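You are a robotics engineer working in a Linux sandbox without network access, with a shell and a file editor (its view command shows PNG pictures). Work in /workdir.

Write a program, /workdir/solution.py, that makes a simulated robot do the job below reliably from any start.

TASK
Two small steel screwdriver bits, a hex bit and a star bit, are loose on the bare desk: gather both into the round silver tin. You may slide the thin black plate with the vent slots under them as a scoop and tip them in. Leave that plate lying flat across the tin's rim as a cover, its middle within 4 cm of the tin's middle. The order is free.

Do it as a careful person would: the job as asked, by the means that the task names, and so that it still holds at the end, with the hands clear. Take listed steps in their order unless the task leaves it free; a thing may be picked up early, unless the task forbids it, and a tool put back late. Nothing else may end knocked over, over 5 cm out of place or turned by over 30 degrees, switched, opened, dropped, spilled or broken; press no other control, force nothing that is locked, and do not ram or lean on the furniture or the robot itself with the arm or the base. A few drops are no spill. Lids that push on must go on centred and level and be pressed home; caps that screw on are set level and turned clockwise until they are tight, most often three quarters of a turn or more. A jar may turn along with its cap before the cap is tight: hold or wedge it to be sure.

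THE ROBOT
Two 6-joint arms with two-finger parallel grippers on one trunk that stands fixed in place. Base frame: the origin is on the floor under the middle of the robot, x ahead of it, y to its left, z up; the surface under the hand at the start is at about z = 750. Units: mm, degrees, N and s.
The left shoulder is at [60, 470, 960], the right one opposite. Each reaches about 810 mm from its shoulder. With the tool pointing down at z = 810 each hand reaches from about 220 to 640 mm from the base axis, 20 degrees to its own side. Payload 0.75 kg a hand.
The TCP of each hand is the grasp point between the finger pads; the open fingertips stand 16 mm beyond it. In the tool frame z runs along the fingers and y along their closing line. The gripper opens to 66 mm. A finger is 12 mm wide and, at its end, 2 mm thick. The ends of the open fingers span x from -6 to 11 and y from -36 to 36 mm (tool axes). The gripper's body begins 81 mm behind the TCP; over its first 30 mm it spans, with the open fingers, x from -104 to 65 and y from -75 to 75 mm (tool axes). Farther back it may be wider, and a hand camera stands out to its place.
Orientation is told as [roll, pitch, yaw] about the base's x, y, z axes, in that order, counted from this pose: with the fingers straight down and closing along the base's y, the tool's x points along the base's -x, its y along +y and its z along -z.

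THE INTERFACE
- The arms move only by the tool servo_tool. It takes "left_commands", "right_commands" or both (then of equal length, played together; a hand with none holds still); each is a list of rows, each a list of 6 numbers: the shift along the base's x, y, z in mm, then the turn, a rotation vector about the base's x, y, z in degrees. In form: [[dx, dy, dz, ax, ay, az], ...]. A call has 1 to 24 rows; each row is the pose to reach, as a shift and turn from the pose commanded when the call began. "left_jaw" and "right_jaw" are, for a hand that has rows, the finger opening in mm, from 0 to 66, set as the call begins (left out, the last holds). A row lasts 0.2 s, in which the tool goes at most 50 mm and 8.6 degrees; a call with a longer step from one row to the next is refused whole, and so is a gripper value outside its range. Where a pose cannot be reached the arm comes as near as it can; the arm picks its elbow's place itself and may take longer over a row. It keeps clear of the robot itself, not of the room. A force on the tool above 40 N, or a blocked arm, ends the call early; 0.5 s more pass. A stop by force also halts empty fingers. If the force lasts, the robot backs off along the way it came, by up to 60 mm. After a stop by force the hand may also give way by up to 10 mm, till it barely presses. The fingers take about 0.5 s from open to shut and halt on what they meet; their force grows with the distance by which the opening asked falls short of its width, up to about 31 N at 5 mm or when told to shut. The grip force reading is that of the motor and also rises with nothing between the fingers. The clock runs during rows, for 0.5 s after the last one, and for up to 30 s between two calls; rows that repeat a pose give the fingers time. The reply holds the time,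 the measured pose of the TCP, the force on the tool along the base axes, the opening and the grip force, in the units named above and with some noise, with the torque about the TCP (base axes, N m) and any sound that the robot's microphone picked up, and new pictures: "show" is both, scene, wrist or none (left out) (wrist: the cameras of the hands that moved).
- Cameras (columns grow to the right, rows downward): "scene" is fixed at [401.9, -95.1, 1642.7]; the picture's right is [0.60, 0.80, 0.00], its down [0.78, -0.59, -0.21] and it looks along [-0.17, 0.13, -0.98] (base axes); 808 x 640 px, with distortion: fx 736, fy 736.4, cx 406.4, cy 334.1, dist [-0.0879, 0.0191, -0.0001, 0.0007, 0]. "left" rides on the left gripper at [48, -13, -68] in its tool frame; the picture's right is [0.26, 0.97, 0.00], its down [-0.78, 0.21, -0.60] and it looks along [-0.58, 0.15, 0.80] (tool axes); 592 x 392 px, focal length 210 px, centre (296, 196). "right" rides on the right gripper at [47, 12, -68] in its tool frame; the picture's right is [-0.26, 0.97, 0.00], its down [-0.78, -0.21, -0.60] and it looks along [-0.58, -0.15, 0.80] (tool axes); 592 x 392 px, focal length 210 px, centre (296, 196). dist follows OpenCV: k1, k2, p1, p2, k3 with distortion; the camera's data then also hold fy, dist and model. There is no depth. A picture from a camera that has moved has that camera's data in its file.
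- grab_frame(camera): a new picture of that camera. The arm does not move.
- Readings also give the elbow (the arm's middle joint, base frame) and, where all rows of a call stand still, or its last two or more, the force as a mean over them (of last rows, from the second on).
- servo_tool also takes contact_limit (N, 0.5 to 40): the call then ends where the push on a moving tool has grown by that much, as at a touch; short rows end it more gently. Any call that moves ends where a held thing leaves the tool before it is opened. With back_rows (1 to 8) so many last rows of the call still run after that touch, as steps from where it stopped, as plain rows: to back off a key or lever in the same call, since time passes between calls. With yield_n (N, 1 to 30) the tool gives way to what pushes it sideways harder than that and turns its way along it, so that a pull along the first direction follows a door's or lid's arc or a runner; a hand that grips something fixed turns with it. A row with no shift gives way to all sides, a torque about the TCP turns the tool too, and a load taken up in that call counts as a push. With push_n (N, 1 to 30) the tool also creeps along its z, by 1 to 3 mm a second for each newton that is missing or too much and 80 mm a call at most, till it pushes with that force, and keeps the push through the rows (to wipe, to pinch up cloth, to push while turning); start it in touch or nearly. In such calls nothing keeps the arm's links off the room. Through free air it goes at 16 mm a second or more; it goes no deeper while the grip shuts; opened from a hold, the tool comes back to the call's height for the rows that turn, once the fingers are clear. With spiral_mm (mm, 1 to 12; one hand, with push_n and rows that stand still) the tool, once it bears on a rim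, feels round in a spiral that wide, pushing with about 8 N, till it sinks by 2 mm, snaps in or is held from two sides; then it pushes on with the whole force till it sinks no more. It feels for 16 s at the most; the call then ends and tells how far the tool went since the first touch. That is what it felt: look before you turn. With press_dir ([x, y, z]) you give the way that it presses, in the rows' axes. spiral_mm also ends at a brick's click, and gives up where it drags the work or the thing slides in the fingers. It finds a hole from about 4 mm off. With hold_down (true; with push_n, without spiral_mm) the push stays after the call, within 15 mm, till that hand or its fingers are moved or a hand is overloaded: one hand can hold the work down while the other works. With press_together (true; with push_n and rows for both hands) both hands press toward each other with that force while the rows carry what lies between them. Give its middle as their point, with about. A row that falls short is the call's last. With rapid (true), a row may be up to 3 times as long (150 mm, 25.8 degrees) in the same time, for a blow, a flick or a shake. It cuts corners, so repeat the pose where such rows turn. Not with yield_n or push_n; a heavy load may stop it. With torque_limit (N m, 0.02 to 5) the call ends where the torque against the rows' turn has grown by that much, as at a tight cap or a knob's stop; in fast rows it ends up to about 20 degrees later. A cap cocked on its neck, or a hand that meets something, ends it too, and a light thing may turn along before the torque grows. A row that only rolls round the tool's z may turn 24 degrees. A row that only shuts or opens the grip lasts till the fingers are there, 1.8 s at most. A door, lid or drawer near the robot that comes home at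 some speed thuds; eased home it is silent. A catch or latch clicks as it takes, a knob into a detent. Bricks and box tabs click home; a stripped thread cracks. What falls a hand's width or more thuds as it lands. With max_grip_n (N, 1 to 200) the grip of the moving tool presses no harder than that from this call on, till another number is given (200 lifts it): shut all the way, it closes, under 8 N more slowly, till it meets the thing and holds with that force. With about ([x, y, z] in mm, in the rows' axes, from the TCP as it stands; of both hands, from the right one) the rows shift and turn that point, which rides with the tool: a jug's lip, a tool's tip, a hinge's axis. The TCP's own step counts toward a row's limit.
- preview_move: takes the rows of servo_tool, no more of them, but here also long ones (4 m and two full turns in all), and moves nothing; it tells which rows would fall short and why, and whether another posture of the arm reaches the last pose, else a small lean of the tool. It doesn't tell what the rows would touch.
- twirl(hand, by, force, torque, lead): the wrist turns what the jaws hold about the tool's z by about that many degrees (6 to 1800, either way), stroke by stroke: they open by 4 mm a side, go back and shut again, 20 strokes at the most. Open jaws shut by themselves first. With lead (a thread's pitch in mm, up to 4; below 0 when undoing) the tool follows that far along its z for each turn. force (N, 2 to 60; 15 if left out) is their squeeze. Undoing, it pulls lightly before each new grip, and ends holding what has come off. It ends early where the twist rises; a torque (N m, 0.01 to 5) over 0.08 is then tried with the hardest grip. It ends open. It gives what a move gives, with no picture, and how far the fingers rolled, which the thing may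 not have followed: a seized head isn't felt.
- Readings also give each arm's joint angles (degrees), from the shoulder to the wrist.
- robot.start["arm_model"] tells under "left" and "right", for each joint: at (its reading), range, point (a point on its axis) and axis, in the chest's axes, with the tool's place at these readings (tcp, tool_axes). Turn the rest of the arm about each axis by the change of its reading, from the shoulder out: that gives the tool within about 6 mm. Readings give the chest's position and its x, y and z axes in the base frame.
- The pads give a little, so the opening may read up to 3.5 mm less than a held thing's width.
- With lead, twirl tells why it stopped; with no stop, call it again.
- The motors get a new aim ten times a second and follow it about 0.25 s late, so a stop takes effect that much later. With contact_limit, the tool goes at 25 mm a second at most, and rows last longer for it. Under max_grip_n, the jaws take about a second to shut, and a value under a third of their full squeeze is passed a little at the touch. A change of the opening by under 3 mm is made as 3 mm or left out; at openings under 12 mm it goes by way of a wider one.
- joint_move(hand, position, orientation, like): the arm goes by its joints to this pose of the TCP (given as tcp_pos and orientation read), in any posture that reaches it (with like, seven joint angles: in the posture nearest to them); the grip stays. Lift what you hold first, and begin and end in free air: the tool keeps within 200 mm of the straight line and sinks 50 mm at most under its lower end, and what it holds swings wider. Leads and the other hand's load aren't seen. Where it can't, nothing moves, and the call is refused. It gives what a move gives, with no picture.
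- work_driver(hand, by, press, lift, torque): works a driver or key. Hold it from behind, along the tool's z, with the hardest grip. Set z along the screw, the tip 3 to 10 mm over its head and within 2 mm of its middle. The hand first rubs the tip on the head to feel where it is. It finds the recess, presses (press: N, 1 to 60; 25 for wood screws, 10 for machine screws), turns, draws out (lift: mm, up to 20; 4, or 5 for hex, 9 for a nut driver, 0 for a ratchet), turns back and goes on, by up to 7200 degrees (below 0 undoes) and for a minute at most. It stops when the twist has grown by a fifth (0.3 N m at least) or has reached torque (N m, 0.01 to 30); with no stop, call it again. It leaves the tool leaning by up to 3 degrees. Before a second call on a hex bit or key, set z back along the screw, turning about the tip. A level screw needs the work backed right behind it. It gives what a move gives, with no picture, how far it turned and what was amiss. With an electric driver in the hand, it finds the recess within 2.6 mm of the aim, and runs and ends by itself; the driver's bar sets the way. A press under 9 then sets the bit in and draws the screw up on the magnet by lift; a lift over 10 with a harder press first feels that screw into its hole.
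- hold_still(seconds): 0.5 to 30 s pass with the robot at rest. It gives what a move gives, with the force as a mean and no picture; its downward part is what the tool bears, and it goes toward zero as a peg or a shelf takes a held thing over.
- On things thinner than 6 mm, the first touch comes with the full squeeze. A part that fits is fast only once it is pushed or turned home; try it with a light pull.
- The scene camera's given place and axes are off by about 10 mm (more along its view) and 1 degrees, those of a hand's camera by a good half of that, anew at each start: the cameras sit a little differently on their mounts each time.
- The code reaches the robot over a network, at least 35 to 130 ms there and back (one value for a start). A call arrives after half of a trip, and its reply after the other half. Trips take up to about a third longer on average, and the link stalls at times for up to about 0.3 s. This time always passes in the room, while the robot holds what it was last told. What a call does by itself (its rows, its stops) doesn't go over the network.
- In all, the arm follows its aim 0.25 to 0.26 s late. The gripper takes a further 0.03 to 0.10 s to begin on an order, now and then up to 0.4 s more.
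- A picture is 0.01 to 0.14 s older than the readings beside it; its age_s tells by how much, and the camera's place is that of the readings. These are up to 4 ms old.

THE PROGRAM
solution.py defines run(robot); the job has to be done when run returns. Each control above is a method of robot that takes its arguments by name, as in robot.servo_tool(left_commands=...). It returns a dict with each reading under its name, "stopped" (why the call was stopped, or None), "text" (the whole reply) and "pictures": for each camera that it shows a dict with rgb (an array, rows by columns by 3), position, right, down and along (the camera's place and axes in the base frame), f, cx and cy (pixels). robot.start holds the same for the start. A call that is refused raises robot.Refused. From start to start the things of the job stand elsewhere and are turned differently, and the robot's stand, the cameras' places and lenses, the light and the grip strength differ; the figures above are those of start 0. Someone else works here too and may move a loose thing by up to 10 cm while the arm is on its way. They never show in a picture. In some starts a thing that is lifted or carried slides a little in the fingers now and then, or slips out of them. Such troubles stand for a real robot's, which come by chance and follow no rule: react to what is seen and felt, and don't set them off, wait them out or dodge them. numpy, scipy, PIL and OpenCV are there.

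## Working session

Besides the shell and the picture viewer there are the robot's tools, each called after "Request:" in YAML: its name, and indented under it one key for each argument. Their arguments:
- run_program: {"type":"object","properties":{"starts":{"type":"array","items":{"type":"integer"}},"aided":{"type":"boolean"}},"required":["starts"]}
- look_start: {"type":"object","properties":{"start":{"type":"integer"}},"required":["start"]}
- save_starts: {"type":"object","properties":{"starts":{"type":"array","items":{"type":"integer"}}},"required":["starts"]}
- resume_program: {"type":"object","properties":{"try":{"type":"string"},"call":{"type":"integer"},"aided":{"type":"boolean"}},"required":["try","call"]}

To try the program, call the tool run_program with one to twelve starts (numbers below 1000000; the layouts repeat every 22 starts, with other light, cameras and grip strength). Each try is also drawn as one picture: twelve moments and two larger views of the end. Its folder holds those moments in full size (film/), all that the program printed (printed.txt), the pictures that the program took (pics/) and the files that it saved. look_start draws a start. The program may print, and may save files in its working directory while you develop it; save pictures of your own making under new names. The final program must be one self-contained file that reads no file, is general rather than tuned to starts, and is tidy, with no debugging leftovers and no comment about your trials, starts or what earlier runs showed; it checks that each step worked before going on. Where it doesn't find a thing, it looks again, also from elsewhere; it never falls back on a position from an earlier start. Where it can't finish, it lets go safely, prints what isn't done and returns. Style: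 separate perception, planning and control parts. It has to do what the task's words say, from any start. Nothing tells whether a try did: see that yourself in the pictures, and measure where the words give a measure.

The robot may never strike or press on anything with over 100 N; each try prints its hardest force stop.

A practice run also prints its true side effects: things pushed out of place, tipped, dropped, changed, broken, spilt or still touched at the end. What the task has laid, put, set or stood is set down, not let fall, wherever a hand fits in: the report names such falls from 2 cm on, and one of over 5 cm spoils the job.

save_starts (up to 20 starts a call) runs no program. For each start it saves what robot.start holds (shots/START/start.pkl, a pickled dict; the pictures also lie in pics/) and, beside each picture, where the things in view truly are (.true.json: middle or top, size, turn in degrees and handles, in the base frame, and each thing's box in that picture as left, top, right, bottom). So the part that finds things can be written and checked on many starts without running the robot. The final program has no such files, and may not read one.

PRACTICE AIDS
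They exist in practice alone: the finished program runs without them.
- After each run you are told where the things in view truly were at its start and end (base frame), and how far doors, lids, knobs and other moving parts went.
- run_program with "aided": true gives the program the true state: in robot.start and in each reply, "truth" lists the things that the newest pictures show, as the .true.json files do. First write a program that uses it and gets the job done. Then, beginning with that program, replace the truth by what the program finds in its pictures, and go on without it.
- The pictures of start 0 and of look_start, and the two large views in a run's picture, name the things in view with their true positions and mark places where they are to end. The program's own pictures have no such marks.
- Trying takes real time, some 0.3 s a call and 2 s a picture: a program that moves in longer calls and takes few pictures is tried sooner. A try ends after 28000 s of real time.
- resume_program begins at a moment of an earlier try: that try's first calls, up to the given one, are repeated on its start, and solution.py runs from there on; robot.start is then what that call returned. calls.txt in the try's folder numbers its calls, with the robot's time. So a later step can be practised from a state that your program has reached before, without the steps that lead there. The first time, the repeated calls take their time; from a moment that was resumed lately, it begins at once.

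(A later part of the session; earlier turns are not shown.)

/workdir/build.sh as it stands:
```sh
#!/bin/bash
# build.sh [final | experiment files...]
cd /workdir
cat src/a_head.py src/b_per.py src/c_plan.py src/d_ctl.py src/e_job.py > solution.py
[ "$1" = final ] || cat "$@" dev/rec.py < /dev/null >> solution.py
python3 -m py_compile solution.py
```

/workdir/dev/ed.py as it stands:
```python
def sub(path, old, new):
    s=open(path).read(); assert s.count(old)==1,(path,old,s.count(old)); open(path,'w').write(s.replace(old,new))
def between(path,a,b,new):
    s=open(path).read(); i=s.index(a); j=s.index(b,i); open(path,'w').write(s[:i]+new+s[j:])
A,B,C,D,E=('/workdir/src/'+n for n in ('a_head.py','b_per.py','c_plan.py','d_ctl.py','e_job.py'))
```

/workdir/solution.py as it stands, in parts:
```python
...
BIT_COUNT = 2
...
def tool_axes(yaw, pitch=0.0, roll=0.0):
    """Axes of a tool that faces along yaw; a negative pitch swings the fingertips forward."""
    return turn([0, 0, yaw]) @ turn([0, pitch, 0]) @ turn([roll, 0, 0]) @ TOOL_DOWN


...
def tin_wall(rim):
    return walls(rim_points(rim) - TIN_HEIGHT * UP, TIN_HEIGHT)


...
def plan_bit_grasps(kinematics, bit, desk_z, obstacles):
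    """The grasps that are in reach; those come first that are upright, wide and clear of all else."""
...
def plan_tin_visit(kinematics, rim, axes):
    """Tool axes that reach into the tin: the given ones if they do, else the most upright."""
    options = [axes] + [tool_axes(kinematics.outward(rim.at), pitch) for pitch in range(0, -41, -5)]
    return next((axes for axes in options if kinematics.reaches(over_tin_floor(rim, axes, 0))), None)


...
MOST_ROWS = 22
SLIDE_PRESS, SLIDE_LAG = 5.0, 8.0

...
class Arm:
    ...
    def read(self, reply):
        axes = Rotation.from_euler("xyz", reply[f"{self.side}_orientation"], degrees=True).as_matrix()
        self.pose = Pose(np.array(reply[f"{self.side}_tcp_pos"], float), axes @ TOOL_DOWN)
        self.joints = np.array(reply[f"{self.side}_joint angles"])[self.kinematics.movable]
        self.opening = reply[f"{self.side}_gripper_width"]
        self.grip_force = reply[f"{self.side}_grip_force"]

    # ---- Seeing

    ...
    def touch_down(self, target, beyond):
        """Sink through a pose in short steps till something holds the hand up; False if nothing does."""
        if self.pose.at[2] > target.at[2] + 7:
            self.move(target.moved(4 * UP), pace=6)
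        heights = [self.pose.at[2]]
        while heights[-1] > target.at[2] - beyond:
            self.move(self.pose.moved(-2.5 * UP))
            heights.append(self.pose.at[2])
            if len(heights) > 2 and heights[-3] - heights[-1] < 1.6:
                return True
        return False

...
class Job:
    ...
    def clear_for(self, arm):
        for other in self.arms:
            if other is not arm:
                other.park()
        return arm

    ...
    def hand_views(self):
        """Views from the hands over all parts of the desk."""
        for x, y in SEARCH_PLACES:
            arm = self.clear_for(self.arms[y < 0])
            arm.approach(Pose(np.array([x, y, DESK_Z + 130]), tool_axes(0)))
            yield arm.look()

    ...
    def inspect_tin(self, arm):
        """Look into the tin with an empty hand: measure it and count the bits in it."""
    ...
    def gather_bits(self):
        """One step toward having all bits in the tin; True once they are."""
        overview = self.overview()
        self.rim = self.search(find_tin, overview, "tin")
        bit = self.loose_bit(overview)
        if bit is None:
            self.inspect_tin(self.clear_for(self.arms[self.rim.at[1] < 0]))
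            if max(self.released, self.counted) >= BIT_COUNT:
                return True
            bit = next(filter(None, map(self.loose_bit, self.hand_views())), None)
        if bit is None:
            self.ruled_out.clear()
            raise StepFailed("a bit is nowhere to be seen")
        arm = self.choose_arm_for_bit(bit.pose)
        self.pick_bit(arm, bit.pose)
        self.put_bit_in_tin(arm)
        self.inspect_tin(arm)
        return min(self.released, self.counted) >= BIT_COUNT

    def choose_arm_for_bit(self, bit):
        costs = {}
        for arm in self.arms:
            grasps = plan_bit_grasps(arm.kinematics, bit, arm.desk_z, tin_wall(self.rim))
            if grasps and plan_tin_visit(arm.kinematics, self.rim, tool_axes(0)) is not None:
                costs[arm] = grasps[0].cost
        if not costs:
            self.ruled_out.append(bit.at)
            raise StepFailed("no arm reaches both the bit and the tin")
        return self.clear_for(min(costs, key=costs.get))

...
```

```bash
cd /workdir && cat > /tmp/e.py <<'EOF'
exec(open('dev/ed.py').read())
between(E,'        if bit is None:\n            self.inspect_tin','        if bit is None:\n            self.ruled_out.clear','''        if bit is None:
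            if self.all_bits_are_in():
                return True
            bit = next(filter(None, map(self.loose_bit, self.hand_views())), None)
''')
sub(E,'''    def choose_arm_for_bit(self, bit):
        costs = {}
        for arm in self.arms:
            grasps = plan_bit_grasps(arm.kinematics, bit, arm.desk_z, tin_wall(self.rim))
            if grasps and plan_tin_visit(arm.kinematics, self.rim, tool_axes(0)) is not None:
                costs[arm] = grasps[0].cost
''','''    def arms_at_tin(self):
        return [arm for arm in self.arms if plan_tin_visit(arm.kinematics, self.rim, tool_axes(0)) is not None]

    def all_bits_are_in(self):
        """Whether all were let go in the tin or are seen there; glare may hide one from one side."""
        for arm in self.arms_at_tin():
            if max(self.released, self.counted) < BIT_COUNT:
                self.inspect_tin(self.clear_for(arm))
        return max(self.released, self.counted) >= BIT_COUNT

    def choose_arm_for_bit(self, bit):
        costs = {}
        for arm in self.arms_at_tin():
            grasps = plan_bit_grasps(arm.kinematics, bit, arm.desk_z, tin_wall(self.rim))
            if grasps:
                costs[arm] = grasps[0].cost
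''')
sub(E,"self.clear_for(self.arms[y < 0])","self.clear_for(self.arms[0 if y > 0 else 1])")
sub(D,'''        self.grip_force = reply[f"{self.side}_grip_force"]
''','''        self.grip_force = reply[f"{self.side}_grip_force"]
        self.support = reply[f"{self.side}_wrist_force"][2]
''')
sub(D,'''            if len(heights) > 2 and heights[-3] - heights[-1] < 1.6:
                return True
''','''            stalled = len(heights) > 2 and heights[-3] - heights[-1] < 1.6
            if stalled or (heights[-2] - heights[-1] < 0.6 and self.support > FIRM_TOUCH):
                return True
''')
sub(D,"SLIDE_PRESS, SLIDE_LAG = 5.0, 8.0","FIRM_TOUCH = 17.0        # upward force that is more than the joints' friction\nSLIDE_PRESS, SLIDE_LAG = 5.0, 8.0")
EOF
python3 /tmp/e.py
cat > dev/blind.py <<'EOF'


# ---- experiment: the scene camera shows nothing
_overview = Job.overview
def _blind(self):
    v = _overview(self); v.rgb = v.rgb * 0 + 30; return v
Job.overview = _blind
EOF
./build.sh dev/blind.py; python3 -m pyflakes solution.py 2>&1 | head; python3 -m mypy --version 2>&1 | head -1
```

```text
python3.13: No module named pyflakes
python3.13: No module named mypy
```

Request:
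run_program:
  starts: [55,4]
  aided: true

```text
start 55: the program ran to its end; ended at 529 s after 278 calls; force stops 0; side effects: none; picture: runs/019_start55/film.png
truly, at the start (base frame, mm): hex bit middle [446.0, -140.0, 752.0], turned -90.0 degrees; screw tin middle [407.0, -19.0, 764.0], turned 92.0 degrees; star bit middle [416.0, 50.0, 752.0], turned -90.0 degrees; memory cover middle [350.0, 130.0, 751.0], turned -90.0 degrees; dusting brush middle [418.0, -231.0, 756.0], turned 23.0 degrees; toothbrush middle [442.0, -283.0, 756.0], turned 21.0 degrees; rubber pad middle [395.0, 9.0, 753.0], turned 177.0 degrees; long flat screwdriver middle [484.0, -316.0, 763.0], turned 30.0 degrees; stickered netbook lid middle [548.0, 218.0, 782.0], turned to -0.0 degrees (shut 0.0, open 115.0); stickered netbook top cover middle [543.0, 217.0, 765.0], turned -80.0 degrees; stickered netbook middle [555.0, 219.0, 762.0], turned -80.0 degrees; plain netbook right touchpad button middle [304.0, 393.0, 775.0], slid to -0.0 (shut 0.0, open 1.0); charging plug middle [636.0, -210.0, 756.0], turned 8.0 degrees; plain netbook power button middle [478.0, 389.0, 776.0], slid to -0.0 (shut 0.0, open 1.0); plain netbook left touchpad button middle [285.0, 428.0, 775.0], slid to -0.0 (shut 0.0, open 1.0); plain netbook top cover middle [365.0, 449.0, 765.0], turned -61.0 degrees
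truly, at the end (base frame, mm): hex bit middle [405.0, -27.0, 754.0], turned 155.0 degrees; screw tin middle [407.0, -19.0, 764.0], turned 92.0 degrees; star bit middle [416.0, -13.0, 754.0], turned -143.0 degrees; memory cover middle [350.0, 130.0, 751.0], turned -90.0 degrees; plain netbook right touchpad button middle [304.0, 393.0, 775.0], slid to -0.0 (shut 0.0, open 1.0); plain netbook top cover middle [365.0, 449.0, 765.0], turned -61.0 degrees; plain netbook middle [370.0, 452.0, 761.0], turned -61.0 degrees; spare netbook keyboard middle [385.0, -530.0, 752.0], turned -86.0 degrees; toothbrush middle [442.0, -283.0, 756.0], turned 21.0 degrees; plain netbook power button middle [478.0, 389.0, 776.0], slid to -0.0 (shut 0.0, open 1.0); plain netbook lid middle [498.0, 522.0, 843.0], turned to 134.3 degrees (shut 0.0, open 115.0); dusting brush middle [418.0, -231.0, 756.0], turned 23.0 degrees; stickered netbook left touchpad button middle [452.0, 221.0, 775.0], slid to -0.0 (shut 0.0, open 1.0); long flat screwdriver middle [484.0, -316.0, 763.0], turned 30.0 degrees; stickered netbook right touchpad button middle [459.0, 181.0, 775.0], slid to -0.0 (shut 0.0, open 1.0); stickered netbook lid middle [548.0, 218.0, 782.0], turned to -0.0 degrees (shut 0.0, open 115.0)
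truly, parts that move: stickered netbook lid turns from 0 (shut) to 115 (open) degrees: -0 at the start, -0 to -0 on the way, -0 at the end; plain netbook right touchpad button slides from 0 (shut) to 1 (open) mm: -0 at the start, -0 to -0 on the way, -0 at the end; plain netbook power button slides from 0 (shut) to 1 (open) mm: -0 at the start, -0 to -0 on the way, -0 at the end; plain netbook left touchpad button slides from 0 (shut) to 1 (open) mm: -0 at the start, -0 to -0 on the way, -0 at the end; plain netbook lid turns from 0 (shut) to 115 (open) degrees: 134.3 at the start, 134.3 to 134.3 on the way, 134.3 at the end; stickered netbook left touchpad button slides from 0 (shut) to 1 (open) mm: -0 at the start, -0 to -0 on the way, -0 at the end; stickered netbook right touchpad button slides from 0 (shut) to 1 (open) mm: -0 at the start, -0 to -0 on the way, -0 at the end
Trying again: the right arm does not reach its goal.
Trying again: the right arm does not reach its goal.
Trying again: the right arm does not reach its goal.
Trying again: the right arm does not reach its goal.
Trying again: the right arm does not reach its goal.
Trying again: the right arm does not reach its goal.
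Trying again: the right arm does not reach its goal.
Trying again: the right arm does not reach its goal.
Trying again: the right arm does not reach its goal.
Trying again: the right arm does not reach its goal.
Trying again: the right arm does not reach its goal.
Trying again: the right arm does not reach its goal.
Trying again: the right arm does not reach its goal.
Trying again: the right arm does not reach its goal.
Trying again: the right arm does not reach its goal.
Not done: the plate does not cover the tin.

start 4: the program ran to its end; ended at 830 s after 419 calls; force stops 0; side effects: none; picture: runs/019_start4/film.png
truly, at the start (base frame, mm): hex bit middle [496.0, -40.0, 752.0], turned -90.0 degrees; screw tin middle [429.0, 39.0, 764.0], turned 28.0 degrees; star bit middle [466.0, 150.0, 752.0], turned -90.0 degrees; memory cover middle [400.0, 230.0, 751.0], turned -90.0 degrees; dusting brush middle [468.0, -131.0, 756.0], turned 23.0 degrees; toothbrush middle [492.0, -183.0, 756.0], turned 21.0 degrees; rubber pad middle [448.0, 62.0, 753.0], turned 114.0 degrees; stickered netbook right touchpad button middle [509.0, 281.0, 775.0], slid to -0.0 (shut 0.0, open 1.0); stickered netbook left touchpad button middle [502.0, 321.0, 775.0], slid to -0.0 (shut 0.0, open 1.0); long flat screwdriver middle [534.0, -216.0, 763.0], turned 30.0 degrees; plain netbook right touchpad button middle [354.0, 493.0, 775.0], slid to -0.0 (shut 0.0, open 1.0); stickered netbook lid middle [598.0, 318.0, 782.0], turned to -0.0 degrees (shut 0.0, open 115.0); stickered netbook top cover middle [593.0, 317.0, 765.0], turned -80.0 degrees; stickered netbook middle [605.0, 319.0, 762.0], turned -80.0 degrees; plain netbook left touchpad button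 middle [335.0, 528.0, 775.0], slid to -0.0 (shut 0.0, open 1.0); plain netbook power button middle [528.0, 489.0, 776.0], slid to -0.0 (shut 0.0, open 1.0)
truly, at the end (base frame, mm): hex bit middle [421.0, 44.0, 754.0], turned -39.0 degrees; screw tin middle [429.0, 39.0, 764.0], turned 28.0 degrees; star bit middle [466.0, 150.0, 752.0], turned -90.0 degrees; memory cover middle [400.0, 230.0, 751.0], turned -90.0 degrees; plain netbook right touchpad button middle [354.0, 493.0, 775.0], slid to -0.0 (shut 0.0, open 1.0); plain netbook left touchpad button middle [335.0, 528.0, 775.0], slid to -0.0 (shut 0.0, open 1.0); spare netbook keyboard middle [435.0, -430.0, 752.0], turned -86.0 degrees; plain netbook top cover middle [415.0, 549.0, 765.0], turned -61.0 degrees; plain netbook middle [420.0, 552.0, 761.0], turned -61.0 degrees; plain netbook power button middle [528.0, 489.0, 776.0], slid to -0.0 (shut 0.0, open 1.0); toothbrush middle [492.0, -183.0, 756.0], turned 21.0 degrees; plain netbook lid middle [548.0, 622.0, 843.0], turned to 134.3 degrees (shut 0.0, open 115.0); stickered netbook top cover middle [593.0, 317.0, 765.0], turned -80.0 degrees; stickered netbook lid middle [598.0, 318.0, 782.0], turned to -0.0 degrees (shut 0.0, open 115.0)
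truly, parts that move: stickered netbook right touchpad button slides from 0 (shut) to 1 (open) mm: -0 at the start, -0 to -0 on the way, -0 at the end; stickered netbook left touchpad button slides from 0 (shut) to 1 (open) mm: -0 at the start, -0 to -0 on the way, -0 at the end; plain netbook right touchpad button slides from 0 (shut) to 1 (open) mm: -0 at the start, -0 to -0 on the way, -0 at the end; stickered netbook lid turns from 0 (shut) to 115 (open) degrees: -0 at the start, -0 to -0 on the way, -0 at the end; plain netbook left touchpad button slides from 0 (shut) to 1 (open) mm: -0 at the start, -0 to -0 on the way, -0 at the end; plain netbook power button slides from 0 (shut) to 1 (open) mm: -0 at the start, -0 to -0 on the way, -0 at the end; plain netbook lid turns from 0 (shut) to 115 (open) degrees: 134.3 at the start, 134.3 to 134.3 on the way, 134.3 at the end; power supply switch turns from -12 (shut) to 12 (open) degrees: -12 at the start, -12 to -12 on the way, -12 at the end
Trying again: the fingers missed the bit.
Trying again: no bit lies where one was seen.
Trying again: the right arm does not reach its goal.
Trying again: the right arm does not reach its goal.
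Trying again: the right arm does not reach its goal.
Trying again: no bit lies where one was seen.
Trying again: the right arm does not reach its goal.
Trying again: the right arm does not reach its goal.
Trying again: the right arm does not reach its goal.
Trying again: the right arm does not reach its goal.
Trying again: the right arm does not reach its goal.
Not done: not both bits are in the tin.
Trying again: the right arm does not reach its goal.
Trying again: the right arm does not reach its goal.
Trying again: the right arm does not reach its goal.
Trying again: the right arm does not reach its goal.
Trying again: the right arm does not reach its goal.
Trying again: the right arm does not reach its goal.
Trying again: the right arm does not reach its goal.
Trying again: the right arm does not reach its goal.
Trying again: the right arm does not reach its goal.
Trying again: the right arm does not reach its goal.
Trying again: the right arm does not reach its goal.
Trying again: the right arm does not reach its goal.
Not done: the plate does not cover the tin.
```

```bash
cd /workdir && wc -l src/*.py && cat build.sh && cat src/e_job.py
```

```text
  119 src/a_head.py
  582 src/b_per.py
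  208 src/c_plan.py
  204 src/d_ctl.py
  354 src/e_job.py
 1467 total
#!/bin/bash
# build.sh [final | experiment files...]
cd /workdir
cat src/a_head.py src/b_per.py src/c_plan.py src/d_ctl.py src/e_job.py > solution.py
[ "$1" = final ] || cat "$@" dev/rec.py < /dev/null >> solution.py
python3 -m py_compile solution.py


# ======================================================================================
# The job
# ======================================================================================

MOST_TRIES = 12          # for the bits, and again for the plate
MOST_SLIDES = 5
SEARCH_PLACES = [(x, y) for y in (-60, -190, 60, 190) for x in (380, 500)]


class Job:
    def __init__(self, robot):
        self.robot = robot
        self.arms = [Arm(robot, side) for side in ("left", "right")]
        self.rim = None                  # of the tin, as last seen
        self.ruled_out = []              # places where a close look showed no bit
        self.misled = set()              # things that a close look did not find where the overview showed them
        self.released = 0                # bits let go inside the tin
        self.counted = 0                 # bits last seen inside the tin
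        self.misses = 0                  # grasps that have failed in a row
        self.coverer = None              # the arm that has measured the tin for laying the plate
        self.slides = 0                  # times that the plate was slid into the open
        self.doubted = False             # the glimpse of the tin past the held plate is heeded only once
        self.roll_trim = 0.0             # of the tool on the plate, after a finger rode over its edge

    # ---- Finding things

    def clear_for(self, arm):
        for other in self.arms:
            if other is not arm:
                other.park()
        return arm

    def overview(self):
        self.clear_for(None)
        return View(self.robot.grab_frame(camera="scene")["pictures"]["scene"])

    def hand_views(self):
        """Views from the hands over all parts of the desk."""
        for x, y in SEARCH_PLACES:
            arm = self.clear_for(self.arms[0 if y > 0 else 1])
            arm.approach(Pose(np.array([x, y, DESK_Z + 130]), tool_axes(0)))
            yield arm.look()

    def search(self, find, overview, name):
        """Find a thing in the overview, else from the hands; the other way round after a false sighting."""
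        views = chain(self.hand_views(), [overview]) if name in self.misled else chain([overview], self.hand_views())
        found = next(filter(None, map(find, views)), None)
        if found is None:
            raise StepFailed(f"the {name} is nowhere to be seen")
        return found.pose

    def not_there(self, name):
        self.misled ^= {name}
        return StepFailed(f"the {name} is not where it was seen")

    def loose_bit(self, view):
        """The likeliest bit on the desk that no close look has ruled out."""
        bits = [bit for bit in find_bits(view) if flat_distance(bit.pose.at, self.rim.at) > TIN_RADIUS
                and all(flat_distance(bit.pose.at, place) > 12 for place in self.ruled_out)]
        return max(bits, key=lambda bit: bit.score / (1 + (flat_distance(bit.pose.at, self.rim.at) / 250) ** 2),
                   default=None)

    def follow_rim(self, arm, view):
        """Measure the tin from over it; gives how far it is from where it was expected."""
        rim = measure_tin(view, arm.desk_z, self.rim.at)
        if rim is None:
            raise self.not_there("tin")
        shift, self.rim = flat_distance(rim.at, self.rim.at), rim
        return shift

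    def inspect_tin(self, arm):
        """Look into the tin with an empty hand: measure it and count the bits in it."""
        for _ in range(3):
            arm.approach(plan_tin_look(arm.kinematics, arm.nominal_mount, self.rim))
            view = arm.look()
            if self.follow_rim(arm, view) < 30:
                self.counted = count_bits_in_tin(view, self.rim)
                return
        raise StepFailed("the tin does not stay in place")

    # ---- The bits

    def gather_bits(self):
        """One step toward having all bits in the tin; True once they are."""
        overview = self.overview()
        self.rim = self.search(find_tin, overview, "tin")
        bit = self.loose_bit(overview)
        if bit is None:
            if self.all_bits_are_in():
                return True
            bit = next(filter(None, map(self.loose_bit, self.hand_views())), None)
        if bit is None:
            self.ruled_out.clear()
            raise StepFailed("a bit is nowhere to be seen")
        arm = self.choose_arm_for_bit(bit.pose)
        self.pick_bit(arm, bit.pose)
        self.put_bit_in_tin(arm)
        self.inspect_tin(arm)
        return min(self.released, self.counted) >= BIT_COUNT

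    def arms_at_tin(self):
        return [arm for arm in self.arms if plan_tin_visit(arm.kinematics, self.rim, tool_axes(0)) is not None]

    def all_bits_are_in(self):
        """Whether all were let go in the tin or are seen there; glare may hide one from one side."""
        for arm in self.arms_at_tin():
            if max(self.released, self.counted) < BIT_COUNT:
                self.inspect_tin(self.clear_for(arm))
        return max(self.released, self.counted) >= BIT_COUNT

    def choose_arm_for_bit(self, bit):
        costs = {}
        for arm in self.arms_at_tin():
            grasps = plan_bit_grasps(arm.kinematics, bit, arm.desk_z, tin_wall(self.rim))
            if grasps:
                costs[arm] = grasps[0].cost
        if not costs:
            self.ruled_out.append(bit.at)
            raise StepFailed("no arm reaches both the bit and the tin")
        return self.clear_for(min(costs, key=costs.get))

    def choose_grasp(self, arm, bit, obstacles):
        """The best grasp; after a miss, another good one."""
        grasps = plan_bit_grasps(arm.kinematics, bit, arm.desk_z, obstacles)
        if not grasps:
            raise StepFailed("the bit is out of reach")
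        return grasps[self.misses % len(grasps)]

    def close_in(self, arm, grasp, bit):
        """Come down over a bit in stages and measure it anew; the fingers' shadow may hide it in one of them."""
        first = bit
        for height in (24, 11):
            arm.settle(grasp.pose(arm.kinematics, bit, arm.desk_z).moved(height * UP), within=2.0, pace=12,
                       jaw=grasp.opening)
            bit = nearest_bit(arm.look(), arm.desk_z, bit.at, 12) or bit
        if bit is first:
            raise StepFailed("the bit is no longer where it was")
        return bit

    def pick_bit(self, arm, guess):
        kinematics = arm.kinematics
        grasp = self.choose_grasp(arm, guess, tin_wall(self.rim))
        arm.approach(grasp.pose(kinematics, guess, arm.desk_z).moved(LOOK_HEIGHT * UP))
        view = arm.look()
        bit = nearest_bit(view, arm.desk_z, guess.at, 45)
        if bit is None:
            self.ruled_out.append(guess.at)
            raise StepFailed("no bit lies where one was seen")
        rim = self.rim.moved((bit.at - guess.at) * [1, 1, 0])
        rim = measure_tin(view, arm.desk_z, rim.at) or rim
        plate = measure_plate(view, arm.desk_z, bit.at, rim)
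        grasp = self.choose_grasp(arm, bit, find_obstacles(view, arm.desk_z, bit.at, rim, plate))
        self.misses += 1
        bit = self.close_in(arm, grasp, bit)
        if not arm.touch_down(grasp.pose(kinematics, bit, arm.desk_z), 12) or arm.height() > 8:
            raise StepFailed("the fingers did not come down on the desk")
        desk_z = arm.desk_z + arm.height()
        if not arm.grip(grasp.width):
            raise StepFailed("the fingers missed the bit")
        arm.desk_z, self.misses = desk_z, 0
        self.rim = lying(*rim.at[:2], desk_z + TIN_HEIGHT)

    def put_bit_in_tin(self, arm):
        aside = 0 if arm.load.width > BIT_WIDTH else 10 * (-1) ** self.released
        for _ in range(4):
            axes = plan_tin_visit(arm.kinematics, self.rim, arm.pose.axes)
            if axes is None:
                raise StepFailed("the tin is out of reach")
            arm.carry(over_tin_floor(self.rim, axes, aside))
            if self.follow_rim(arm, arm.look()) < 8:
                break
        else:
            raise StepFailed("the tin does not stay in place")
        arm.settle(over_tin_floor(self.rim, axes, aside), within=3.0, degrees=2.0, pace=8)
        if not arm.is_holding():
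            raise StepFailed("the bit has slipped out")
        arm.let_go()
        self.released += 1

    # ---- The plate

    def cover_tin(self):
        """One try at laying the plate on the tin; True once it is seen lying there."""
        overview = self.overview()
        plate = self.search(find_plate, overview, "plate")
        if self.coverer is None or not is_at_tin(plate, self.rim):
            self.rim = self.search(find_tin, overview, "tin")
            arm, self.coverer = self.choose_arm_for_plate(plate), None
            self.inspect_tin(arm)
            self.coverer = arm
        arm = self.coverer
        view, plate = self.inspect_plate(arm, plate)
        if covers(plate, self.rim):
            return True
        if not is_propped(plate, self.rim):
            plate = self.make_room(arm, view, plate)
        laid = plan_laying(arm.kinematics, plate, self.rim)
        self.lay_plate(arm, self.pick_plate(arm, plate), laid)
        _, plate = self.inspect_plate(arm, laid)
        if not covers(plate, self.rim):
            raise StepFailed("the plate does not lie flat on the rim")
        return True

    def choose_arm_for_plate(self, plate):
        grasps = {arm: plan_plate_grasps(arm.kinematics, plate, self.rim) for arm in self.arms}
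        able = [arm for arm in self.arms if grasps[arm]]
        if not able:
            raise StepFailed("no arm reaches both the plate and the tin")
        return self.clear_for(min(able, key=lambda arm: grasps[arm][0].cost))

    def choose_grip(self, arm, plate):
        """The tool's pose on the plate for the best grasp; after a miss, for another good one."""
        grasps = plan_plate_grasps(arm.kinematics, plate, self.rim)
        if not grasps:
            self.coverer = None
            raise StepFailed("the plate is out of reach")
        return grasps[self.misses % len(grasps)].grip

    def look_at_plate(self, arm, expected):
        for height in (LOOK_HEIGHT, LOOK_HEIGHT + 45):
            arm.approach(plan_plate_look(arm.kinematics, expected, self.rim, height))
            view = arm.look()
            plate = measure_plate(view, arm.desk_z, expected.at, self.rim)
            if plate is not None:
                return view, arm.kinematics.facing(plate)
        raise self.not_there("plate")

    def inspect_plate(self, arm, expected):
        """Look from right over the plate; gives the view and the plate's pose. A tin under it is measured too."""
        for _ in range(4):
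            view, plate = self.look_at_plate(arm, expected)
            if flat_distance(plate.at, expected.at) < 16:
                fit = is_at_tin(plate, self.rim) and fit_rim(view.without(plate_corners(plate, 1)), self.rim)
                if fit and fit.matched.sum() >= 36:
                    self.rim = lying(*fit.pose.at)
                return view, plate
            expected = plate
        raise StepFailed("the plate does not stay in place")

    def follow_plate(self, arm, plate):
        fit = track_plate(arm.look(), plate, self.rim)
        if fit is None:
            raise StepFailed("the plate is no longer where it was")
        return fit.pose

    def make_room(self, arm, view, plate):
        """Where a finger has no room beside the plate, slide the plate into the open."""
        grip = self.choose_grip(arm, plate)
        shift = plan_plate_shift(arm.kinematics, plate, grip,
                                 find_obstacles(view, arm.desk_z, plate.at, self.rim, plate))
        if shift is None or self.slides >= MOST_SLIDES:
            return plate
        self.slides += 1
        on_plate = tips_at(plate.at, plate.axes @ grip.axes)
        arm.settle(on_plate.moved(20 * UP), within=3.0, pace=12, jaw=14)
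        if not arm.touch_down(on_plate.moved(4 * UP), 14):
            raise StepFailed("the fingertips do not meet the plate")
        arm.slide(shift)
        arm.rise(LOOK_HEIGHT)
        return self.make_room(arm, *self.inspect_plate(arm, plate.moved(shift)))

    def level_fingertips(self, arm, plate, grip):
        """Roll the hand till both fingertips can catch the plate's edges; gives the plate's pose, or None."""
        for _ in range(5):
            plate = self.follow_plate(arm, plate)
            _, aside, high, roll = grip.step_to(plate.inverse() @ arm.pose)[:4]
            note("grip error", np.array([aside, high, roll]))
            if abs(aside) > 4.5:
                break
            if high + abs(roll) / 2 < -2 or (high < 0.8 and abs(roll) < 0.45):
                return plate
            arm.nudge(-np.clip(2 * high - 0.5, 0, 2.5) * UP, -np.clip(roll, -1.5, 1.5) * plate.axes[:, 0])
        return None

    def pick_plate(self, arm, plate):
        """Pinch the plate's long edges; gives its pose in the hand."""
        grip = self.choose_grip(arm, plate).moved(np.zeros(3), [self.roll_trim, 0, 0])
        self.misses += 1
        arm.settle((plate @ grip).moved(42 * UP), within=3.0, degrees=1.5, pace=12)
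        plate = self.follow_plate(arm, plate)
        arm.settle((plate @ grip).moved(20 * UP), within=2.0, degrees=0.6, pace=12)
        for _ in range(4):
            plate = self.follow_plate(arm, plate)
            arm.settle((plate @ grip).moved(6 * UP), within=1.5, degrees=0.4, pace=12)
            plate = self.follow_plate(arm, plate)
            if arm.touch_down(plate @ grip, 4):
                arm.nudge(2.5 * UP)
            between_fingers = self.level_fingertips(arm, plate, grip)
            if between_fingers is not None:
                break
            arm.move(arm.pose.moved(12 * UP))
        else:
            raise StepFailed("the fingertips do not come level beside the plate")
        x, _, z = arm.pose.to_inner(between_fingers.at)
        if not arm.grip(PLATE_WIDTH):
            pushed = plate.to_inner(self.follow_plate(arm, plate).at)[1]
            self.roll_trim -= 0.6 * np.sign(pushed)
            raise StepFailed("the fingers missed the plate's edges")
        self.misses = 0
        return Pose(np.array([x, 0.0, z]), grip.axes.T)

    def lay_plate(self, arm, held, laid):
        if not arm.kinematics.reaches(laid @ held.inverse(), -0.02):
            raise StepFailed("the tin is out of reach")
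        drooping = tips_height(arm.pose).min() - plate_corners(arm.pose @ held)[:, 2].min()
        arm.rise(CARRY_HEIGHT + max(drooping - 8, 0))
        arm.carry(laid @ held.inverse())
        view = arm.look()
        fit = track_plate(view, arm.pose @ held, self.rim)
        if fit is not None and fit.share > 0.75:
            held = arm.pose.inverse() @ fit.pose
        if not self.doubted and tin_has_left(view.without(plate_corners(arm.pose @ held, 1)), self.rim):
            self.doubted = True
            raise StepFailed("the tin is no longer where it was")
        if not arm.touch_down(laid @ held.inverse(), 10):
            raise StepFailed("the plate does not meet the rim")
        arm.nudge(4 * UP)
        arm.let_go()

    # ---- The whole

    def persist(self, step):
        """Repeat a step till it reports success; after a mishap, free the hands and start it afresh."""
        for _ in range(MOST_TRIES):
            try:
                if step():
                    return True
            except (StepFailed, self.robot.Refused) as mishap:
                print(f"Trying again: {mishap}.")
                self.free_hands()
        return False

    def free_hands(self):
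        for arm in self.arms:
            for _ in range(3):
                try:
                    arm.put_back()
                    arm.rise(TRAVEL_HEIGHT)
                    break
                except (StepFailed, self.robot.Refused) as mishap:
                    print(f"While letting go: {mishap}.")

    def run(self):
        if not self.persist(self.gather_bits):
            print("Not done: not both bits are in the tin.")
        if self.rim is None or not self.persist(self.cover_tin):
            print("Not done: the plate does not cover the tin.")
        self.persist(self.overview)


def run(robot):
    Job(robot).run()
```

```bash
cd /workdir && cat src/a_head.py src/c_plan.py
```

```text
"""Gather two screwdriver bits into the tin and lay the vented plate on its rim.

The bits are pinched off the desk one by one and set down inside the tin. The plate is pinched
by its long edges, with both fingertips levelled on the desk by the hand camera.

The arms' readings are some millimetres and degrees off, so all fine work is done in the frame
of the working arm's own readings: its camera is located from the outline of its fingers, and
things are measured with that camera just before they are touched.

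Units: mm, degrees, N.
"""
from copy import copy
from dataclasses import dataclass
from itertools import chain, product

import cv2
import numpy as np
from scipy.ndimage import map_coordinates
from scipy.optimize import least_squares
from scipy.spatial.transform import Rotation

# ======================================================================================
# The things and the robot
# ======================================================================================

DESK_Z = 750.0
WORK_AREA = (np.array([220.0, -380.0]), np.array([680.0, 420.0]))
BIT_COUNT = 2
BIT_LENGTH, BIT_WIDTH = 28.0, 4.0
PLATE_LENGTH, PLATE_WIDTH, PLATE_THICKNESS = 100.0, 54.0, 1.5
PLATE_SIDES = np.array([[0, 1, 0], [0, -1, 0], [1, 0, 0], [-1, 0, 0]], float)     # two flanks, two ends
TIN_RADIUS, TIN_HEIGHT = 43.0, 27.0
CLUTTER_HEIGHT = 35.0    # taken for all other things near the work

UP = np.array([0.0, 0.0, 1.0])
TOOL_DOWN = np.diag([-1.0, 1.0, -1.0])
JAW_OPEN = 66.0
# Outline of a finger in tool axes, y counted outward from its gripping face:
# the outer edge on the camera's side, the end, and the edge away from the camera.
FINGER_EDGES = np.array([[[8.2, 2.23, 16.0], [13.06, 12.6, -8.0]],
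                         [[8.2, -0.07, 16.1], [-1.5, -0.13, 14.68]],
                         [[-1.4, -0.01, 14.68], [-21.37, 5.5, -40.0]]])
TIP_CORNERS = np.array([[8.2, 0.0, 16.1], [-1.5, 0.0, 14.7]])


# ======================================================================================
# Geometry
# ======================================================================================

def turn(vector):
    """Rotation matrix of a rotation vector."""
    return Rotation.from_rotvec(np.asarray(vector, float), degrees=True).as_matrix()


def turn_vector(matrix):
    return Rotation.from_matrix(matrix).as_rotvec(degrees=True)


def unit(vector):
    return vector / np.linalg.norm(vector, axis=-1, keepdims=True)


def heading(vector):
    return float(np.degrees(np.arctan2(vector[1], vector[0])))


def angle_between(a, b):
    return float(np.degrees(np.arccos(np.clip(unit(a) @ unit(b), -1.0, 1.0))))


def tilt(pose):
    return angle_between(pose.axes[:, 2], UP)


def flat_distance(a, b):
    return float(np.linalg.norm(a[:2] - b[:2]))


def tool_axes(yaw, pitch=0.0, roll=0.0):
    """Axes of a tool that faces along yaw; a negative pitch swings the fingertips forward."""
    return turn([0, 0, yaw]) @ turn([0, pitch, 0]) @ turn([roll, 0, 0]) @ TOOL_DOWN


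@dataclass
class Pose:
    """A place and three axes (the columns of a matrix)."""
    at: np.ndarray
    axes: np.ndarray

    def __matmul__(self, other):
        return Pose(self.to_outer(other.at), self.axes @ other.axes)

    def inverse(self):
        return Pose(-self.at @ self.axes, self.axes.T)

    def to_outer(self, points):
        return self.at + np.asarray(points) @ self.axes.T

    def to_inner(self, points):
        return (np.asarray(points) - self.at) @ self.axes

    def moved(self, shift, rotation=(0, 0, 0)):
        return Pose(self.at + shift, turn(rotation) @ self.axes)

    def step_to(self, other):
        """Shift and rotation vector that lead to the other pose."""
        return np.r_[other.at - self.at, turn_vector(other.axes @ self.axes.T)]


def lying(x, y, z, yaw=0.0):
    return Pose(np.array([x, y, z], float), turn([0, 0, yaw]))


def on_both_fingers(points, opening):
    """Points given for one finger, placed on both (tool axes)."""
    outward = np.asarray(points, float) + [0.0, opening / 2, 0.0]
    return np.concatenate([outward * [1, -1, 1], outward])


# ======================================================================================
# Planning
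# ======================================================================================

MOST_STRETCH = 0.945     # share of its full span to which an arm is stretched
TRAVEL_HEIGHT = 70.0     # of an empty hand
LOOK_HEIGHT = 55.0       # of the fingertips over what the hand camera is to measure
CARRY_HEIGHT = 43.0      # just over the rim, so that nothing can fall far
RELEASE_HEIGHT = 8.0     # just over what already lies in the tin
# Lowest corners of the gripper's body and of its camera (tool axes).
BODY_CORNERS = np.array([[x, y, -81.0] for x in (-104, 65) for y in (-75, 75)] + [[60.0, 0.0, -58.0]])


class Kinematics:
    """One arm's joints, from the robot's arm model."""

    def __init__(self, model, chest):
        self.movable = [j for j, axis in enumerate(model["axis"]) if any(axis)]
        self.rest = np.array(model["at"])[self.movable]
        self.points = chest.to_outer(np.array(model["point"])[self.movable])
        self.axes = np.array(model["axis"])[self.movable] @ chest.axes.T
        self.tcp = chest.to_outer(model["tcp"])
        self.shoulder, elbow, wrist = self.points[[1, 2, 4]]
        self.span = np.linalg.norm(elbow - self.shoulder) + np.linalg.norm(wrist - elbow)
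        self.hand_length = np.linalg.norm(self.tcp - wrist)

    def jacobian(self, joints):
        """Shift and turn of the tool for one degree of each joint."""
        frame, axes, points = lying(0, 0, 0), [], []
        for axis, point, angle in zip(self.axes, self.points, joints - self.rest):
            axes.append(frame.axes @ axis)
            points.append(frame.to_outer(point))
            rotation = turn(axis * angle)
            frame = frame @ Pose(point - rotation @ point, rotation)
        levers = frame.to_outer(self.tcp) - np.array(points)
        return np.c_[np.radians(np.cross(axes, levers)), axes].T

    def stretch(self, tool):
        return np.linalg.norm(tool.at - self.hand_length * tool.axes[:, 2] - self.shoulder) / self.span

    def reaches(self, tool, spare=0.0):
        """Whether the arm gets to a pose and to the room above it."""
        return max(self.stretch(tool), self.stretch(tool.moved(55 * UP))) < MOST_STRETCH - spare

    def outward(self, point):
        """The heading from the shoulder to a point."""
        return heading(point - self.shoulder)

    def facing(self, thing):
        """The thing's pose, turned end for end if need be so that x points away from the shoulder."""
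        away = thing.axes[:2, 0] @ (thing.at - self.shoulder)[:2] >= 0
        return thing if away else thing @ lying(0, 0, 0, 180)


def tips_at(point, axes, depth=BIT_WIDTH):
    """The tool pose that has the middle of the fingertips' lowest few millimetres at a point."""
    corners = TIP_CORNERS @ axes.T
    lowest = corners[:, 2].min()
    weights = np.clip(depth - (corners[:, 2] - lowest), 0.3, None)
    return Pose(point - np.r_[np.average(corners[:, :2], 0, weights), lowest], axes)


def tips_height(tool, opening=0.0):
    """Height of the lowest corner of each fingertip."""
    return tool.to_outer(on_both_fingers(TIP_CORNERS, opening))[:, 2].reshape(2, 2).min(1)


def clears_desk(tool, desk_z):
    """Whether the gripper's body stays above all that lies on the desk."""
    return tool.to_outer(BODY_CORNERS)[:, 2].min() > desk_z + CLUTTER_HEIGHT + 3


def finger_gap(tool, opening, obstacles):
    """The least gap between the tapering fingers and some points; below 0 where they would meet."""
    x, y, z = tool.to_inner(obstacles).T
    back = np.maximum(16 - z, 0)
    return np.max([np.abs(y) - opening / 2 - 2.2 - 0.48 * back, x - 8.2 - 0.2 * back, -x - 1.5 - 0.36 * back,
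                   z - 16], axis=0).min()


@dataclass
class BitGrasp:
    """A pinch across a bit's thick half or, where a finger has no room beside it, by its two ends."""
    by_ends: bool
    pitch: float
    roll: float
    spare: float
    cost: float = 0.0

    @property
    def width(self):
        return BIT_LENGTH if self.by_ends else BIT_WIDTH

    @property
    def opening(self):
        return self.width + self.spare

    def pose(self, kinematics, bit, desk_z):
        """The tool with its lower fingertip on the desk."""
        spot = bit @ (lying(0, 0, 0, 90) if self.by_ends else lying(5, 0, 0))
        axes = tool_axes(heading(kinematics.facing(spot).axes[:, 0]), self.pitch, self.roll)
        tool = tips_at(np.r_[spot.at[:2], desk_z], axes)
        return tool.moved(UP * (desk_z - tips_height(tool, self.opening).min()))


def plan_bit_grasps(kinematics, bit, desk_z, obstacles):
    """The grasps that are in reach; those come first that are upright, wide and clear of all else."""
    pitches = (4, -6, -16, -26, 14, 24)
    grasps = [BitGrasp(False, *way) for way in product(pitches, (0, 5, -5, 10, -10, 15, -15), (16, 12, 9))]
    grasps += [BitGrasp(True, pitch, 0, 12) for pitch in pitches]
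    usable = []
    for grasp in grasps:
        tool = grasp.pose(kinematics, bit, desk_z)
        if kinematics.reaches(tool) and clears_desk(tool, desk_z):
            grasp.cost = (0.15 * abs(grasp.pitch - 4) + 0.03 * abs(grasp.roll) * grasp.opening
                          + 0.3 * (16 - grasp.spare) + 9.0 * grasp.by_ends + 3.0 * kinematics.stretch(tool)
                          + 2.0 * max(0.0, 4 - finger_gap(tool, grasp.opening, obstacles)))
            usable.append(grasp)
    return sorted(usable, key=lambda grasp: grasp.cost)


def over_tin_floor(rim, axes, aside):
    """The tool in the tin, with the fingers well clear of its wall."""
    shift = (aside * axes[:, 1] + 10 * axes[:, 2]) * [1, 1, 0]
    return tips_at(rim.at + shift + (RELEASE_HEIGHT - TIN_HEIGHT) * UP, axes)


def plan_tin_visit(kinematics, rim, axes):
    """Tool axes that reach into the tin: the given ones if they do, else the most upright."""
    options = [axes] + [tool_axes(kinematics.outward(rim.at), pitch) for pitch in range(0, -41, -5)]
    return next((axes for axes in options if kinematics.reaches(over_tin_floor(rim, axes, 0))), None)


def plan_tin_look(kinematics, mount, rim):
    """A pose from which the hand camera sees the whole tin, just short of the fingertips."""
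    for pitch in range(0, -41, -5):
        tool = tips_at(rim.at + (TRAVEL_HEIGHT - TIN_HEIGHT) * UP, tool_axes(kinematics.outward(rim.at), pitch))
        camera = tool @ mount
        ray = camera.axes @ [0.0, -0.33, 1.0]
        tool = tool.moved(rim.at - camera.at - ray * (rim.at[2] - camera.at[2]) / ray[2])
        if kinematics.stretch(tool) < MOST_STRETCH:
            break
    return tool


@dataclass
class PlateGrasp:
    """A pinch across the plate's long edges, some way from its middle."""
    pitch: float
    along: float = 0.0
    cost: float = 0.0

    @property
    def grip(self):
        """The tool's pose in the plate's frame, with the fingertips level with its underside."""
        return tips_at(np.array([self.along, 0, -PLATE_THICKNESS]), tool_axes(0, self.pitch), PLATE_THICKNESS)


def plan_laying(kinematics, plate, rim):
    """The plate on the rim, lengthwise to the way it comes, so that if dropped it slides back that way."""
    outward = kinematics.outward(rim.at)
    way = heading(plate.axes[:, 0] if flat_distance(plate.at, rim.at) < TIN_RADIUS else rim.at - plate.at)
    return lying(*(rim.at + PLATE_THICKNESS * UP), outward + np.clip((way - outward + 90) % 180 - 90, -40, 40))


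def plan_plate_grasps(kinematics, plate, rim):
    """The grasps that reach both the plate and the tin; those come first that are upright and central."""
    plate, laid, usable = kinematics.facing(plate), plan_laying(kinematics, plate, rim), []
    for grasp in (PlateGrasp(*way) for way in product(range(5, -41, -5), range(-30, 31, 10))):
        tools = plate @ grasp.grip, laid @ grasp.grip
        if all(kinematics.reaches(tool) and clears_desk(tool, rim.at[2] - TIN_HEIGHT) for tool in tools):
            grasp.cost = (0.2 * abs(grasp.pitch + 10) + 0.4 * abs(grasp.along)
                          + 2.0 * (not all(kinematics.reaches(tool, 0.02) for tool in tools)))
            if is_propped(plate, rim):
                grasp.cost += 2.0 * max(0.0, 4 - finger_gap(tools[0].moved(-4 * UP), JAW_OPEN, tin_wall(rim)))
            usable.append(grasp)
    return sorted(usable, key=lambda grasp: grasp.cost)


def plan_plate_look(kinematics, plate, rim, height):
    """A pose from which the hand camera sees the whole plate and the desk beside it."""
    z = rim.at[2] if is_at_tin(plate, rim) else plate.at[2]
    level = lying(*plate.at[:2], z, heading(kinematics.facing(plate).axes[:, 0]))
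    tools = [level @ lying(-20, 0, height) @ PlateGrasp(pitch).grip for pitch in range(-5, -36, -5)]
    return next((tool for tool in tools if kinematics.stretch(tool) < MOST_STRETCH), tools[-1])


def plan_plate_shift(kinematics, plate, grip, obstacles):
    """The shortest slide that leaves room for both fingers beside the plate; None if none is needed."""
    flat = lying(*plate.at[:2], obstacles[:, 2].min() + PLATE_THICKNESS, heading(plate.axes[:, 0]))
    if finger_gap(flat @ grip, JAW_OPEN, obstacles) > 0:
        return None
    costs = {}
    for x, y in product(range(-75, 76, 5), repeat=2):
        moved = flat.moved([x, y, 0])
        if kinematics.reaches(moved @ grip):
            room = (np.abs(moved.to_inner(obstacles)[:, :2]) - [PLATE_LENGTH / 2, PLATE_WIDTH / 2]).max(1).min()
            lack = max(0.0, 7 - finger_gap(moved @ grip, JAW_OPEN, obstacles)) + 2 * max(0.0, 8 - room)
            costs[x, y] = np.hypot(x, y) + 6 * lack
    best = min(costs, key=costs.get, default=(0, 0))
    return np.array([*best, 0.0]) if any(best) else None


def covers(plate, rim):
    """Whether the plate lies flat on the rim, near its middle."""
    return flat_distance(plate.at, rim.at) < 26 and tilt(plate) < 13 and abs(plate.at[2] - rim.at[2]) < 10
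```

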